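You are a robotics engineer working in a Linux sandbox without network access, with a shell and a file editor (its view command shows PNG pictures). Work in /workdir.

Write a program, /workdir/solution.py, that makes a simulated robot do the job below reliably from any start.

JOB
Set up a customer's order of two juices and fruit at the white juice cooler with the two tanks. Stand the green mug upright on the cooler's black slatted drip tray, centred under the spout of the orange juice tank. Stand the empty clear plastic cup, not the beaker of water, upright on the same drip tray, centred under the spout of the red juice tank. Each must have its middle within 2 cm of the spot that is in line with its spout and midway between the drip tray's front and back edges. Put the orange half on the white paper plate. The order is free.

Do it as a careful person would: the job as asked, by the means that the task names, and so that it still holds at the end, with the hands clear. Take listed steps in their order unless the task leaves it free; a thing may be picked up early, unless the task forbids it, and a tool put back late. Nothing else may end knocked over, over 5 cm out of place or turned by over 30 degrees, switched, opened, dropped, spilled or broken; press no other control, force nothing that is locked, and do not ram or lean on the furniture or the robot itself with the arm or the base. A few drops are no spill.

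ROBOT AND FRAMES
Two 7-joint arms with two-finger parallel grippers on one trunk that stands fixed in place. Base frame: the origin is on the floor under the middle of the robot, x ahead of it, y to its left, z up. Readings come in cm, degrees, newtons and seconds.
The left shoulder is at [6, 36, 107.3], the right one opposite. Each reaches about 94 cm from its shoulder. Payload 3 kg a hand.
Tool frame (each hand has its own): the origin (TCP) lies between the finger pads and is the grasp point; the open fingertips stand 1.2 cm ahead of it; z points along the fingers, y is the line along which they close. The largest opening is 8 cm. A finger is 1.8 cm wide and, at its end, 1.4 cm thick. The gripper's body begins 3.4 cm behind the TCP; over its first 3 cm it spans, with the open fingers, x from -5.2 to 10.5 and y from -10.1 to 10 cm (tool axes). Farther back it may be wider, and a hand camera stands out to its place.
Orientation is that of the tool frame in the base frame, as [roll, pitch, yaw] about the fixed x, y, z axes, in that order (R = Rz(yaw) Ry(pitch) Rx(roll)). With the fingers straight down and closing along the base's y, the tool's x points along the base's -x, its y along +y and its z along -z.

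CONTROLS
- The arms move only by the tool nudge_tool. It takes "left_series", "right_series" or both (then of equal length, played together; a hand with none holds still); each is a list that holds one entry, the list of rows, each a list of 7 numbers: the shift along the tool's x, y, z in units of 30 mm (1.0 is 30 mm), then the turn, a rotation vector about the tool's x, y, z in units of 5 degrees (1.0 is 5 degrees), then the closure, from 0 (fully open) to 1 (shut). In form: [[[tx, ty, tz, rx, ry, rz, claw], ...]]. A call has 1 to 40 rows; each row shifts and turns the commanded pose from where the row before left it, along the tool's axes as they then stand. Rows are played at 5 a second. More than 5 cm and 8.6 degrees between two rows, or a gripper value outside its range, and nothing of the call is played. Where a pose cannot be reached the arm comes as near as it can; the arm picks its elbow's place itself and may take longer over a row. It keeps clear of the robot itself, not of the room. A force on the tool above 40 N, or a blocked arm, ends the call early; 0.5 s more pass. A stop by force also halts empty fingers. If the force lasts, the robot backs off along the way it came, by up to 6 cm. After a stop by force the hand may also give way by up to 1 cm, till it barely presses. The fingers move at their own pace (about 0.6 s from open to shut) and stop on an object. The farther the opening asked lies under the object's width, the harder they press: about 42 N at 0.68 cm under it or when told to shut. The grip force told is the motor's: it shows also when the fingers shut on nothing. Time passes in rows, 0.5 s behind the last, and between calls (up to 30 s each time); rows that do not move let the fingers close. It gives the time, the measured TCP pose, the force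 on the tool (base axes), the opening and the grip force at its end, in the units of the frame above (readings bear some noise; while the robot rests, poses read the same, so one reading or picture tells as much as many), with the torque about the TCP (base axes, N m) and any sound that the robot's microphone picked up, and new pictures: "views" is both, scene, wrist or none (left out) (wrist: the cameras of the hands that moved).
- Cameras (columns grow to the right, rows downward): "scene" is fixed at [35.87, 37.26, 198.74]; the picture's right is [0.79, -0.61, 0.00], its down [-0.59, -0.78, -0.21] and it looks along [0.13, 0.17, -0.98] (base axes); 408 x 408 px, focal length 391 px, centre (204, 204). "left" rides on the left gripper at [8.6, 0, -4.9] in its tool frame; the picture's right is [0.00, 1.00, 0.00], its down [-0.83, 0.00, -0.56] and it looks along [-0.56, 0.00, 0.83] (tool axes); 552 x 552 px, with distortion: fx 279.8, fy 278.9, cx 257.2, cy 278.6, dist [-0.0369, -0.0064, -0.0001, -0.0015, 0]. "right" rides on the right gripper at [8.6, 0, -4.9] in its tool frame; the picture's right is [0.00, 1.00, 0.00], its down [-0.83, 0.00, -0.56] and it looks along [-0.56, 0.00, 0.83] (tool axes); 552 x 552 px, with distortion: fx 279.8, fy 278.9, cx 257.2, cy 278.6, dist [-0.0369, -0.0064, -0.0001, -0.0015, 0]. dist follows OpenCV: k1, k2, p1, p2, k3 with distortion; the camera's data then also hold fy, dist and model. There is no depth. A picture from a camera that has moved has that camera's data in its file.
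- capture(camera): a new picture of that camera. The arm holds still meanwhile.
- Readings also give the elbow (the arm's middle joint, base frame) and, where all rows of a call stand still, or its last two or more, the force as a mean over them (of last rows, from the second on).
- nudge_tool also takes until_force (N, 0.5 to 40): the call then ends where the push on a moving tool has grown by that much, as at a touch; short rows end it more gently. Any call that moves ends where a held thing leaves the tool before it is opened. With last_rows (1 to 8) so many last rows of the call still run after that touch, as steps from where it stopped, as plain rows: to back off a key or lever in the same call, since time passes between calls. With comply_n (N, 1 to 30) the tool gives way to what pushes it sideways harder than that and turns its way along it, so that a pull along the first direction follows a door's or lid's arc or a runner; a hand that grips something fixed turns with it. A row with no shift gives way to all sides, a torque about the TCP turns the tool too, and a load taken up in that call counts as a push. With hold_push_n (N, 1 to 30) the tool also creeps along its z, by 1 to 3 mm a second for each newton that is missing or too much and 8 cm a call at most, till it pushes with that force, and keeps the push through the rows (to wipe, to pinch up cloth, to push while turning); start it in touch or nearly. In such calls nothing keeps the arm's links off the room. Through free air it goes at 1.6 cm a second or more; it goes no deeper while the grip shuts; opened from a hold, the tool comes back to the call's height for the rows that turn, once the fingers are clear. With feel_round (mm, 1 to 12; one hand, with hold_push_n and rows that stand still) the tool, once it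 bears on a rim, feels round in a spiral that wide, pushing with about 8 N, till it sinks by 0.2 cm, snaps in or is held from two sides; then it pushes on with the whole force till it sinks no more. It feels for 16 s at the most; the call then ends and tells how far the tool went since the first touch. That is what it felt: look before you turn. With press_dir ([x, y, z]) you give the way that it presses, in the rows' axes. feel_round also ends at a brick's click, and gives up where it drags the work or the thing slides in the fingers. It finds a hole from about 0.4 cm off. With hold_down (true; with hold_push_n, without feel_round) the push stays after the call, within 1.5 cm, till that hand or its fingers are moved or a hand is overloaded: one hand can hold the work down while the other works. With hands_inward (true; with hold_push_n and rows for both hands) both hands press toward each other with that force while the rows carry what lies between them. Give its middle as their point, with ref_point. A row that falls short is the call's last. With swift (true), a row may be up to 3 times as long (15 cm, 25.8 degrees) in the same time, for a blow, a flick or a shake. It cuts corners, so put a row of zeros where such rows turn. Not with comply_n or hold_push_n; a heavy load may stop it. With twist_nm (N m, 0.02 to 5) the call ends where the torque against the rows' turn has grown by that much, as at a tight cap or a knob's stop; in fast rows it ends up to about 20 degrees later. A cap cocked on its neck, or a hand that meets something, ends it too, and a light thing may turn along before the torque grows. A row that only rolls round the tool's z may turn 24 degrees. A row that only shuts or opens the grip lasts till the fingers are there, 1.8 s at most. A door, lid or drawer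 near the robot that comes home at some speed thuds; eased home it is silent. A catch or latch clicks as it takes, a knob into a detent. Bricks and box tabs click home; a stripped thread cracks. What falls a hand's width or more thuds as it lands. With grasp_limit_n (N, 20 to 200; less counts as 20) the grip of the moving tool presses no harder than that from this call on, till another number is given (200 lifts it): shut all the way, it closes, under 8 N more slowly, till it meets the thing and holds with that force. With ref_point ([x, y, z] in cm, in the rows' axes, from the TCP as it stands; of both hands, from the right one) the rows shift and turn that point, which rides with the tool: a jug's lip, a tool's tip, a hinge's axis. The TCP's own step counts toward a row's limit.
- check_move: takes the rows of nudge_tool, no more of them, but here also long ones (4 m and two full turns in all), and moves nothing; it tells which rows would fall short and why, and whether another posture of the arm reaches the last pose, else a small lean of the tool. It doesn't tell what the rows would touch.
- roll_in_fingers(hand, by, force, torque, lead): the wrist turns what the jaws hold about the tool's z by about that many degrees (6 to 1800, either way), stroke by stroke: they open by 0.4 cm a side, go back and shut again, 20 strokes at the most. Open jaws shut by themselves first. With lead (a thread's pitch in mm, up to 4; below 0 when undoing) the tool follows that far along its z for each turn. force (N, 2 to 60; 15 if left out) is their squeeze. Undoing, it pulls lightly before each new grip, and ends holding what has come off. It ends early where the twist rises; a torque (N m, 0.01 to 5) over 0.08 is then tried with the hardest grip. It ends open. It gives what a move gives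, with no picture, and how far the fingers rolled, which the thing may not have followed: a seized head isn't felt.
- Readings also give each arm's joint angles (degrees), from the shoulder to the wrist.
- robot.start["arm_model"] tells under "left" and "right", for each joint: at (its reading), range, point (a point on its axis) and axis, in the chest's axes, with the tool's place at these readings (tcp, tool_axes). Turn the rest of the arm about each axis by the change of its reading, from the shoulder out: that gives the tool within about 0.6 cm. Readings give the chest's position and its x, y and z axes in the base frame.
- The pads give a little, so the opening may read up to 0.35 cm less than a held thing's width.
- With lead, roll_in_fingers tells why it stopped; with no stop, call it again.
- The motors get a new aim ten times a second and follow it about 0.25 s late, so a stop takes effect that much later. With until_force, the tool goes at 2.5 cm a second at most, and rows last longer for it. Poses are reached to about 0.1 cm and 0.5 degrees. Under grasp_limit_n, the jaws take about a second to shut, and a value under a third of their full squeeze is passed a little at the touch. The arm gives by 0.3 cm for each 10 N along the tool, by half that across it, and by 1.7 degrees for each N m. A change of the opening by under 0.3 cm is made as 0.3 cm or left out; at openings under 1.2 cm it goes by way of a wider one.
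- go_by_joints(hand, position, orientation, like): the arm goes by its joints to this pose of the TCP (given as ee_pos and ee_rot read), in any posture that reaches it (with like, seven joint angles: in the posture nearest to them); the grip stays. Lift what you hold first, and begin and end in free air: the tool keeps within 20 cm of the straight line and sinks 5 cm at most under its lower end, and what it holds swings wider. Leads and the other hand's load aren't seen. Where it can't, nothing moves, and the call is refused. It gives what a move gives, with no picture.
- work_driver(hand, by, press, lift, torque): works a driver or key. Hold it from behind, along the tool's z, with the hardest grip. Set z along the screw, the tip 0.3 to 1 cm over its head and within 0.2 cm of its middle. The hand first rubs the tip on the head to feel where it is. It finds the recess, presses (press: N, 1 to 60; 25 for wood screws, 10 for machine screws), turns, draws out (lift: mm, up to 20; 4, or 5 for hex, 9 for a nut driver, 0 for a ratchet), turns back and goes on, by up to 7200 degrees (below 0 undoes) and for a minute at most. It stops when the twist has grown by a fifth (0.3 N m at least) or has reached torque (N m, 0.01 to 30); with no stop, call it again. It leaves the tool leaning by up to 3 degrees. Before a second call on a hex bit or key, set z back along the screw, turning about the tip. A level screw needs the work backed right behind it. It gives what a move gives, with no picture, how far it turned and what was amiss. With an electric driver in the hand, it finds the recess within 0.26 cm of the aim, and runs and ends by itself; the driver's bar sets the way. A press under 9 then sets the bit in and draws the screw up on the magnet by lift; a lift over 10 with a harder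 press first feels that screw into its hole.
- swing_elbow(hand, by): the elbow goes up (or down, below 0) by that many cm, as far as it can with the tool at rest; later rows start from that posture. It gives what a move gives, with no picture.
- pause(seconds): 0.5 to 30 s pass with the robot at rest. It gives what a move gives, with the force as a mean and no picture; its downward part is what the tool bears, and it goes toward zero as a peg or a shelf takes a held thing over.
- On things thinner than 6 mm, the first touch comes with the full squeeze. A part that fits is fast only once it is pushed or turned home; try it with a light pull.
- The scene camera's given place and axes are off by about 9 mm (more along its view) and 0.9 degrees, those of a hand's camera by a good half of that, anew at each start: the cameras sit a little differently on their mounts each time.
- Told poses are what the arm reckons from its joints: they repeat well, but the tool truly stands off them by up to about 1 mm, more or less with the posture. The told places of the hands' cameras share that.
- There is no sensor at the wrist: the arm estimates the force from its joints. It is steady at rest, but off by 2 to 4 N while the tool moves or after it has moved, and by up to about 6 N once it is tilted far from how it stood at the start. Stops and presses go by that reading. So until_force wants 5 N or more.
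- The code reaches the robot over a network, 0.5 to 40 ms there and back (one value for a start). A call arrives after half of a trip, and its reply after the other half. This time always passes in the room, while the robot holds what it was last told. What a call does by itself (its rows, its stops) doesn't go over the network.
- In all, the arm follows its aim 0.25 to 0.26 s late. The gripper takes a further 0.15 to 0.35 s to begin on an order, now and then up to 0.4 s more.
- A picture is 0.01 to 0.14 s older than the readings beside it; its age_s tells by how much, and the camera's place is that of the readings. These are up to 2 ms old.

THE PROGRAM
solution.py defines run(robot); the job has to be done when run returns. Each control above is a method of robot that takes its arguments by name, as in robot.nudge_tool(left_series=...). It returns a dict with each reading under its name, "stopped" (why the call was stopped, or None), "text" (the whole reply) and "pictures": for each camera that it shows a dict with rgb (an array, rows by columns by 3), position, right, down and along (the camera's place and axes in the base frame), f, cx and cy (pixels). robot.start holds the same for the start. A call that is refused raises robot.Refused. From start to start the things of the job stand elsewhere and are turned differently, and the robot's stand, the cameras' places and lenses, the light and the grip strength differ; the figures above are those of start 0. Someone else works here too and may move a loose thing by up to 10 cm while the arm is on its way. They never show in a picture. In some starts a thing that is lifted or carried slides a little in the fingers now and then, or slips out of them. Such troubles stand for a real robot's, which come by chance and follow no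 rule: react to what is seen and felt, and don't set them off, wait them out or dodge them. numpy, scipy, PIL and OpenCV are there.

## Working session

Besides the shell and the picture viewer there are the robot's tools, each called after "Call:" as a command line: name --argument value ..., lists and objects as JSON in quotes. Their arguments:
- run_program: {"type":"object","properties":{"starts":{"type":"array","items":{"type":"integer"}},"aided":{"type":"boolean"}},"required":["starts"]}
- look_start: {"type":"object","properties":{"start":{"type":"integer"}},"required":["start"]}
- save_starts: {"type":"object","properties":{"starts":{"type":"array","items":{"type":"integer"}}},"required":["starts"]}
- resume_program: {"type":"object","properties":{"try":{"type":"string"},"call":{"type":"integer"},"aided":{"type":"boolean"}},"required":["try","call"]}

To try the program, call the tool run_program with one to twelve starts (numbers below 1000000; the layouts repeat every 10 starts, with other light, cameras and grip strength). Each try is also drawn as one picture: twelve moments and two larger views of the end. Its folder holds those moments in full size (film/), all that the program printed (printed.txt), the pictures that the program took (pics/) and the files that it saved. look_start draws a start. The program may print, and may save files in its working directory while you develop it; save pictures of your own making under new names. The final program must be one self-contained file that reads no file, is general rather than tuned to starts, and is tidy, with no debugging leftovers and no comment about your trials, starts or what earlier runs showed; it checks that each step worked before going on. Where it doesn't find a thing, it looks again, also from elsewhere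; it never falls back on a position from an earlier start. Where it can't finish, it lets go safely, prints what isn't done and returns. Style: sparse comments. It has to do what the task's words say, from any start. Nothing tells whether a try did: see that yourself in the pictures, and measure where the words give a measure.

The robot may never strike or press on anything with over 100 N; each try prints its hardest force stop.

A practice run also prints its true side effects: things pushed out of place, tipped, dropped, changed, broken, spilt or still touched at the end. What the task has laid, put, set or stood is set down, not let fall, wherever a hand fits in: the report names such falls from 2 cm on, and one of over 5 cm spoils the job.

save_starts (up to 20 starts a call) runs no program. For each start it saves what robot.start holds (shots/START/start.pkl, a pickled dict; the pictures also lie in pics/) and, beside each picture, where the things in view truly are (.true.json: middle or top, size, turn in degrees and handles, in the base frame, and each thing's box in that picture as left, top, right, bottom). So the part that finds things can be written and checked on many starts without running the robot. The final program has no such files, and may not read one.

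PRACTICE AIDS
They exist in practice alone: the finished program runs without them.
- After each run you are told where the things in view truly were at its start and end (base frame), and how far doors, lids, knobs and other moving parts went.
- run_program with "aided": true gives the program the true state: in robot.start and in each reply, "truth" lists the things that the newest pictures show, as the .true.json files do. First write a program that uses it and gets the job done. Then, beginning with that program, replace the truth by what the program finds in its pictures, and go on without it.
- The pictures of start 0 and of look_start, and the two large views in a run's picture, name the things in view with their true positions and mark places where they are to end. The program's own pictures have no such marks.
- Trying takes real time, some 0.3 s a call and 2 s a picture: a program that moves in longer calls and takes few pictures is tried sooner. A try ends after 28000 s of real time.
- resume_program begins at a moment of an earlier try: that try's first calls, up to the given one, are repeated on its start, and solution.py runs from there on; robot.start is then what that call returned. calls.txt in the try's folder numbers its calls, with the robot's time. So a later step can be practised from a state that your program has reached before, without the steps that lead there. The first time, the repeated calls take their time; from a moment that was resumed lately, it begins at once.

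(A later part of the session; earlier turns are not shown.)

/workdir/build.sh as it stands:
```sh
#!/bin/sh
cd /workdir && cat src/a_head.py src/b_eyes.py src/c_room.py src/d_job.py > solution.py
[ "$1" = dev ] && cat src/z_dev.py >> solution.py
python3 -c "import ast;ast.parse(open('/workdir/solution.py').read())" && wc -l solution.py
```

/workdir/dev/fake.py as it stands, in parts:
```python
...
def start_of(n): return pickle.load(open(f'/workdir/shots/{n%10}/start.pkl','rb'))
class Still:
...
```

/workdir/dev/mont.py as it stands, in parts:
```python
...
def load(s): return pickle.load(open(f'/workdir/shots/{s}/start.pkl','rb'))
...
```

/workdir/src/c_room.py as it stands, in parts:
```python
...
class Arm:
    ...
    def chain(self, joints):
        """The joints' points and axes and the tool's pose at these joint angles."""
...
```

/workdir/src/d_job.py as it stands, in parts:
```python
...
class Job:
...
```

```bash
cd /workdir && ./build.sh dev && cat > dev/t30.py <<'EOF'
from fake import *
data,model=pickle.load(open('/workdir/runs/011_start3/ik.pkl','rb'))
job=Job(Still(start_of(3))); arm=job.arms[1]
rows=[]
for i,(q,p,part,q2,p2,st,t) in enumerate(data):
    pts,ax,tool=arm.chain((q+q2)/2); J=np.vstack([np.cross(ax,tool.p-pts).T/100,ax.T])
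    n=np.linalg.svd(J)[2][-1]; n=n*np.sign(n[0]+n[4]*0.01)
    dq=q2-q
    print(i,len(part),q.round(0),'dq',dq.round(1),'null %.2f'%(dq@n),'n',n.round(2),'miss %.1f'%np.linalg.norm(p2[0]-part[-1][0]),st or '') if i<int(sys.argv[2]) and i>=int(sys.argv[1]) else 0
EOF
cd dev && python3 t30.py 0 75
```

```text
1382 solution.py
0 1 [ 16.  -7.   6. 131.   1.  56.  21.] dq [ 0.3 -1.1  1.7  2.3 -2.8 -4.   7.4] null 0.02 n [ 0.71  0.01 -0.69 -0.   -0.12  0.    0.09] miss 0.1 
1 1 [ 16.  -8.   8. 133.  -2.  52.  29.] dq [ 0.1 -0.7  2.1  2.1 -4.  -3.8  8. ] null -0.02 n [ 0.7   0.02 -0.69 -0.   -0.14  0.01  0.1 ] miss 0.0 
2 1 [ 17.  -9.  10. 136.  -6.  48.  37.] dq [-0.2 -0.5  2.1  1.6 -3.8 -2.7  7.9] null -0.12 n [ 0.7   0.02 -0.69 -0.   -0.16  0.01  0.12] miss 0.1 
3 2 [ 16. -10.  12. 137. -10.  46.  45.] dq [ -1.2   0.1   5.3   1.8 -11.4  -3.9  20.5] null -0.15 n [ 0.7   0.03 -0.69 -0.01 -0.17  0.03  0.12] miss 0.1 
4 1 [ 15. -10.  17. 139. -21.  42.  65.] dq [-0.4  0.4  2.7  0.1 -5.7  0.3  9.4] null -0.03 n [ 0.7   0.04 -0.69 -0.01 -0.17  0.05  0.12] miss 0.1 
5 1 [ 15.  -9.  20. 139. -27.  42.  75.] dq [-0.4  0.9  2.3 -0.5 -4.8  0.9  9. ] null -0.08 n [ 0.7   0.04 -0.69 -0.01 -0.15  0.05  0.11] miss 0.1 
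6 1 [ 14.  -8.  22. 138. -32.  43.  84.] dq [-0.2  1.4  2.9 -0.8 -6.8  2.2 11.2] null -0.12 n [ 0.7   0.04 -0.69 -0.01 -0.13  0.05  0.09] miss 0.1 
7 1 [ 14.  -7.  25. 138. -38.  45.  95.] dq [ 0.4  1.5  2.4 -1.3 -4.8  3.1  8.9] null -0.12 n [ 0.71  0.04 -0.69 -0.01 -0.1   0.05  0.06] miss 0.1 
8 1 [ 15.  -5.  27. 136. -43.  48. 104.] dq [ 0.7  2.4  2.1 -1.8 -4.9  4.4  9.3] null -0.06 n [ 0.71  0.03 -0.7  -0.01 -0.06  0.04  0.04] miss 0.1 
9 2 [ 15.  -3.  29. 135. -48.  53. 113.] dq [ 0.   0.   0.   0.   0.  -0.1 -0.2] null -0.01 n [ 0.71  0.02 -0.7  -0.01 -0.04  0.03  0.03] miss 0.0 
10 4 [ 15.  -3.  29. 135. -48.  53. 113.] dq [ -6.5  -0.2 -10.7   9.6   8.  -25.3 -30.7] null 0.75 n [ 0.71  0.02 -0.7  -0.01 -0.05  0.03  0.03] miss 0.1 
11 1 [  9.  -3.  19. 144. -40.  27.  82.] dq [ -1.2   1.4  -2.2   0.6   4.1  -3.1 -10.5] null 0.02 n [ 0.7   0.01 -0.71 -0.01 -0.06  0.02  0.04] miss 0.1 
12 2 [  8.  -2.  16. 145. -36.  24.  72.] dq [ 0.   0.   0.   0.  -0.2  0.   0.4] null 0.02 n [ 0.7   0.01 -0.71 -0.   -0.04  0.01  0.03] miss 0.0 
13 2 [  8.  -2.  16. 145. -36.  24.  72.] dq [ -2.4  -7.1  -4.6   8.6  -1.5 -10.8 -12. ] null -0.15 n [ 0.69  0.02 -0.7  -0.02 -0.14  0.04  0.1 ] miss 0.2 
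14 1 [  5.  -9.  12. 153. -38.  13.  60.] dq [-0.6 -3.  -3.6  3.6 -0.6 -5.1 -7.8] null -0.35 n [ 0.62  0.03 -0.66 -0.04 -0.34  0.07  0.25] miss 0.1 
15 4 [  5. -12.   8. 157. -38.   8.  52.] dq [ 22.  -11.9 -40.9  10.7   3.3 -11.6 -40.5] null 4.07 n [ 0.36 -0.   -0.47 -0.07 -0.64  0.08  0.48] miss 0.0 
16 2 [ 27. -24. -33. 168. -35.  -3.  12.] dq [ 0.3 -0.1 -0.4  0.   0.   0.  -0.2] null 0.03 n [ 0.11  0.01 -0.28 -0.08 -0.75  0.04  0.58] miss 0.0 
17 1 [ 27. -24. -33. 168. -35.  -3.  12.] dq [-4.8  1.3  9.   1.4  0.2 -1.4  4.9] null -0.24 n [ 0.09  0.02 -0.26 -0.08 -0.76  0.04  0.58] miss 0.0 
18 4 [ 22. -23. -24. 169. -35.  -5.  16.] dq [-20.8   2.6  41.2   2.5   6.5  -3.6  16.1] null 1.02 n [ 0.04 -0.03  0.15  0.08  0.78 -0.02 -0.6 ] miss 0.2 
19 1 [  1. -20.  17. 172. -28.  -8.  32.] dq [-3.   0.5  8.9 -0.6  2.6  0.3  3. ] null 0.28 n [ 0.15 -0.01  0.06  0.07  0.78 -0.   -0.6 ] miss 0.1 
20 1 [ -2. -20.  26. 171. -26.  -8.  36.] dq [-3.3  0.3  8.9 -0.9  2.5  1.   3.3] null 0.25 n [ 0.13 -0.    0.08  0.06  0.79 -0.01 -0.6 ] miss 0.1 
21 2 [ -5. -19.  35. 170. -23.  -7.  39.] dq [-10.8   0.   21.3  -2.7   4.7   0.6   6.8] null 0.99 n [ 0.09  0.    0.12  0.05  0.79 -0.01 -0.6 ] miss 0.1 
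22 3 [-16. -19.  56. 167. -18.  -6.  46.] dq [-13.7   0.   25.8  -6.9   3.4   4.5   9.2] null 0.82 n [ 0.02 -0.02  0.17  0.04  0.78 -0.02 -0.6 ] miss 0.1 
23 2 [-30. -19.  82. 160. -15.  -2.  55.] dq [ 0.   0.1 -0.2  0.1 -0.2 -0.2 -0.2] null -0.07 n [ 0.02 -0.05  0.16  0.04  0.78 -0.02 -0.6 ] miss 0.0 
24 2 [-30. -19.  82. 161. -15.  -2.  55.] dq [ 19.4   0.4 -24.5   4.5   5.9   5.1  -2.9] null 0.19 n [ 0.04  0.07 -0.23 -0.03 -0.78  0.02  0.58] miss 0.1 
25 1 [-10. -19.  57. 165.  -9.   3.  52.] dq [  8.1  -0.9 -11.2   1.8   4.1   2.5  -3.3] null 0.28 n [ 0.16  0.08 -0.35 -0.02 -0.75  0.02  0.54] miss 0.1 
26 1 [ -2. -20.  46. 167.  -5.   6.  48.] dq [ 4.3 -2.2 -7.2  1.3  3.7  2.8 -1.9] null 0.05 n [ 0.22  0.07 -0.4  -0.01 -0.72  0.01  0.51] miss 0.1 
27 4 [  2. -22.  39. 168.  -2.   8.  46.] dq [  2.1  -7.9 -19.7   0.8   5.5  14.   -4.7] null 3.91 n [ 0.33  0.08 -0.49  0.   -0.66 -0.    0.45] miss 0.0 
28 1 [  4. -30.  19. 169.   4.  22.  42.] dq [-2.2 -0.9 -3.1 -0.9  0.6  3.1 -0.8] null -0.03 n [ 0.4   0.06 -0.54  0.01 -0.61 -0.02  0.42] miss 0.1 
29 2 [  2. -31.  16. 168.   4.  25.  41.] dq [-6.  -0.1 -4.  -3.6 -0.5  7.   0.4] null -0.20 n [ 0.45  0.06 -0.56  0.01 -0.57 -0.02  0.39] miss 0.0 
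30 1 [ -4. -31.  12. 164.   4.  32.  41.] dq [-3.1  1.  -1.7 -2.6 -0.6  3.4  0.8] null -0.00 n [ 0.51  0.05 -0.58  0.01 -0.52 -0.02  0.37] miss 0.1 
31 1 [ -7. -30.  10. 162.   3.  36.  42.] dq [-2.8  1.3 -1.8 -2.6 -0.6  3.   0.4] null -0.02 n [ 0.54  0.04 -0.6   0.   -0.48 -0.01  0.35] miss 0.1 
32 4 [-10. -28.   9. 159.   3.  39.  43.] dq [ -9.9   9.7  -5.6 -15.   -2.1  12.1   5.7] null -0.20 n [ 0.63  0.03 -0.63  0.   -0.36 -0.01  0.27] miss 0.1 
33 1 [-20. -19.   3. 144.   1.  51.  48.] dq [-1.8  2.5 -1.3 -4.  -0.1  3.   1.8] null 0.02 n [ 0.68  0.01 -0.66  0.   -0.25 -0.    0.19] miss 0.1 
34 1 [-21. -16.   2. 140.   1.  54.  50.] dq [-1.8  3.8 -1.2 -5.5 -0.4  4.   2.1] null -0.03 n [ 0.7   0.   -0.67  0.   -0.2  -0.    0.16] miss 0.1 
35 2 [-23. -12.   1. 135.   0.  58.  52.] dq [ 0.  -0.1  0.   0.2 -0.1 -0.3  0. ] null 0.02 n [ 0.7   0.   -0.68  0.   -0.17 -0.    0.13] miss 0.1 
36 4 [-23. -12.   1. 135.   0.  58.  52.] dq [  7.6 -12.8   6.1  14.9   0.4  -7.5  -3.1] null 0.25 n [ 0.68  0.01 -0.65  0.   -0.27 -0.    0.21] miss 0.1 
37 1 [-16. -25.   7. 150.   0.  50.  49.] dq [ 2.2 -2.4  1.5  2.3  0.7 -0.8 -0.6] null -0.06 n [ 0.63  0.04 -0.62  0.   -0.37 -0.    0.29] miss 0.1 
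38 4 [-13. -28.   8. 152.   1.  49.  48.] dq [10.8 -7.3  8.3  7.8  2.6 -5.6  0.2] null -0.10 n [ 0.58  0.06 -0.59  0.   -0.44 -0.01  0.34] miss 0.1 
39 1 [ -3. -35.  16. 160.   4.  44.  49.] dq [ 2.5 -0.3  2.3  0.7  0.  -0.9  0. ] null 0.02 n [ 0.53  0.09 -0.57  0.01 -0.5  -0.02  0.37] miss 0.0 
40 1 [ -0. -35.  19. 161.   4.  43.  49.] dq [ 2.7 -0.4  2.5  0.7  0.5 -1.6  0.6] null -0.04 n [ 0.51  0.11 -0.56  0.01 -0.52 -0.02  0.38] miss 0.0 
41 4 [  3. -36.  21. 161.   4.  41.  49.] dq [ 6.7  4.  11.4 -2.3 -1.8 -5.6  3.3] null -0.04 n [ 0.49  0.14 -0.55  0.01 -0.54 -0.02  0.39] miss 0.1 
42 2 [  9. -32.  33. 159.   2.  36.  53.] dq [ 0.2  4.   6.8 -3.1 -3.4 -2.7  2.5] null 0.02 n [ 0.48  0.17 -0.53  0.   -0.55 -0.    0.4 ] miss 0.1 
43 2 [ 10. -28.  40. 156.  -1.  33.  55.] dq [ 0.1 -0.1 -0.1  0.1  0.1 -0.3  0. ] null 0.03 n [ 0.47  0.18 -0.53 -0.   -0.55  0.    0.4 ] miss 0.0 
44 1 [ 10. -28.  39. 156.  -1.  33.  55.] dq [ 1.3 -1.6 -5.7  0.5  2.4  2.6 -5.2] null 0.07 n [ 0.48  0.17 -0.54  0.   -0.54 -0.    0.39] miss 0.1 
45 4 [ 11. -29.  34. 157.   2.  35.  50.] dq [ -3.4  -1.9 -16.   -4.2   2.3  13.3 -14.7] null 0.40 n [ 0.55  0.13 -0.57  0.   -0.48 -0.01  0.36] miss 0.1 
46 1 [  8. -31.  18. 152.   4.  48.  35.] dq [-1.6  0.8 -3.2 -2.2 -0.1  3.3 -2.8] null 0.02 n [ 0.6   0.09 -0.59  0.01 -0.42 -0.02  0.33] miss 0.1 
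47 2 [  6. -30.  14. 150.   4.  52.  32.] dq [-3.4  3.2 -5.5 -6.  -0.9  7.1 -5.1] null -0.00 n [ 0.64  0.06 -0.6   0.   -0.37 -0.02  0.3 ] miss 0.0 
48 2 [  2. -27.   9. 144.   3.  59.  27.] dq [-3.3  4.7 -4.5 -7.8 -1.1  7.4 -3.6] null 0.03 n [ 0.68  0.03 -0.62  0.   -0.3  -0.01  0.25] miss 0.1 
49 2 [ -1. -23.   4. 136.   2.  66.  24.] dq [ 0.   0.   0.   0.1  0.  -0.1  0. ] null 0.00 n [ 0.7   0.02 -0.63  0.   -0.26 -0.01  0.22] miss 0.1 
50 4 [ -1. -23.   4. 136.   2.  66.  24.] dq [  4.8  -3.4  11.3  10.4  -1.9 -18.5  11.5] null -0.35 n [ 0.67  0.05 -0.62  0.   -0.32 -0.    0.25] miss 0.1 
51 1 [  4. -26.  16. 147.  -0.  48.  35.] dq [ 0.5  0.1  3.5  1.4 -1.6 -4.4  3.9] null 0.01 n [ 0.62  0.09 -0.6  -0.   -0.4   0.    0.3 ] miss 0.1 
52 1 [  4. -26.  19. 148.  -2.  43.  39.] dq [ 0.1  1.2  3.7  0.9 -2.  -4.   4.1] null 0.05 n [ 0.6   0.1  -0.6  -0.   -0.42  0.01  0.31] miss 0.1 
53 1 [  5. -25.  23. 149.  -4.  39.  43.] dq [-1.   1.   4.9  0.5 -3.7 -3.7  5.6] null -0.01 n [ 0.58  0.12 -0.59 -0.01 -0.44  0.02  0.32] miss 0.1 
54 2 [  4. -24.  28. 150.  -7.  36.  49.] dq [ 0.1 -0.1 -0.2  0.   0.2  0.  -0.3] null -0.03 n [ 0.57  0.12 -0.59 -0.01 -0.45  0.03  0.33] miss 0.0 
55 4 [  4. -24.  28. 150.  -7.  36.  48.] dq [  9.5 -17.5   4.8  11.    8.9   9.7  13. ] null -0.08 n [ 0.52  0.16 -0.54 -0.   -0.52  0.02  0.38] miss 0.1 
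56 1 [ 13. -41.  32. 161.   2.  45.  62.] dq [ 3.2 -4.1  1.5  2.   2.4  3.3  3.4] null -0.08 n [ 0.46  0.21 -0.5   0.01 -0.56 -0.02  0.42] miss 0.1 
57 2 [ 16. -45.  34. 163.   4.  49.  65.] dq [ 0.   0.1  0.  -0.1  0.   0.1  0. ] null 0.02 n [ 0.46  0.22 -0.49  0.01 -0.56 -0.03  0.43] miss 0.0 
58 1 [ 16. -45.  34. 163.   4.  49.  65.] dq [ 0.6  3.9 -2.2 -1.   0.  -2.1 -5.2] null 0.06 n [ 0.47  0.2  -0.5   0.01 -0.56 -0.03  0.42] miss 0.1 
59 2 [ 17. -41.  32. 162.   4.  47.  60.] dq [  1.3   7.1  -3.4  -2.5  -0.4  -2.2 -10.2] null -0.09 n [ 0.5   0.17 -0.53  0.01 -0.53 -0.02  0.4 ] miss 0.1 
60 1 [ 18. -34.  28. 159.   4.  44.  50.] dq [ 0.4  4.  -1.5 -1.8 -0.3 -0.8 -5.1] null -0.06 n [ 0.53  0.15 -0.57  0.01 -0.49 -0.02  0.36] miss 0.1 
61 4 [ 19. -30.  27. 157.   3.  44.  44.] dq [  3.5  14.2  -6.8  -8.6   2.1   1.2 -22.9] null 0.38 n [ 0.61  0.1  -0.63  0.01 -0.38 -0.02  0.29] miss 0.1 
62 1 [ 22. -16.  20. 149.   6.  45.  22.] dq [ 0.4  3.6 -1.1 -2.5  0.3  0.9 -5.9] null 0.02 n [ 0.67  0.06 -0.67  0.   -0.25 -0.02  0.19] miss 0.1 
63 2 [ 23. -12.  19. 146.   6.  46.  16.] dq [ 0.  -0.1  0.   0.1  0.  -0.1  0.1] null 0.01 n [ 0.68  0.05 -0.68  0.   -0.22 -0.02  0.16] miss 0.0 
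64 1 [ 23. -13.  19. 146.   6.  46.  16.] dq [-0.6  0.   0.6  2.5 -2.  -7.5  1.3] null -0.01 n [ 0.67  0.05 -0.68  0.   -0.23 -0.01  0.17] miss 0.1 
65 4 [ 22. -13.  20. 149.   4.  38.  17.] dq [-21.3   6.9  13.2   5.6 -40.8 -33.4  32.1] null -5.38 n [ 0.64  0.05 -0.68 -0.01 -0.28  0.03  0.2 ] miss 0.1 
66 2 [  1.  -6.  33. 154. -37.   5.  49.] dq [-28.5   9.9  24.1 -11.8 -71.8   3.2  64.2] null -34.83 n [ 0.71  0.01 -0.71 -0.   -0.02  0.01  0.01] miss 0.1 
67 2 [ -28.    4.   57.  143. -109.    8.  113.] dq [ 0.2 -0.1 -0.2  0.1  0.4 -0.1 -0.3] null 0.26 n [ 0.7  -0.07 -0.7  -0.02 -0.03 -0.07  0.07] miss 0.1 
68 1 [ -28.    4.   57.  143. -108.    8.  113.] dq [-1.2 -9.3 -1.1  4.2 13.4 -5.  -6.5] null -0.13 n [ 0.71  0.01 -0.71  0.    0.    0.01 -0.01] miss 0.1 
69 1 [-29.  -5.  56. 147. -95.   3. 106.] dq [  9.9  -8.2 -10.8   7.3  25.2  -2.4 -18.9] null 5.72 n [ 0.68  0.14 -0.67 -0.03 -0.18  0.16  0.1 ] miss 0.1 
70 1 [-19. -13.  45. 154. -70.   0.  88.] dq [ 16.9  -4.4 -15.2   4.9  20.7   5.2 -15.6] null -0.95 n [ 0.49  0.13 -0.53 -0.09 -0.52  0.16  0.4 ] miss 0.0 
71 1 [ -2. -18.  30. 159. -49.   6.  72.] dq [ 7.9 -4.6 -7.4  2.3  9.1  4.9 -5.2] null -0.14 n [ 0.44  0.1  -0.51 -0.07 -0.58  0.13  0.42] miss 0.1 
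72 4 [  6. -22.  22. 161. -40.  10.  67.] dq [  7.6 -16.5  -9.4  -0.2  16.6  26.1  -3.4] null 0.09 n [ 0.47  0.09 -0.53 -0.05 -0.56  0.14  0.39] miss 0.1 
73 1 [ 14. -39.  13. 161. -23.  37.  63.] dq [-1.  -2.6 -0.4 -1.6  1.5  6.4  0.5] null -0.24 n [ 0.51  0.09 -0.52 -0.04 -0.53  0.13  0.39] miss 0.1 
74 1 [ 12. -42.  12. 160. -22.  43.  64.] dq [-1.4 -2.7 -0.8 -1.3  1.1  5.2  0.7] null -0.13 n [ 0.54  0.09 -0.52 -0.04 -0.52  0.13  0.39] miss 0.1 
```

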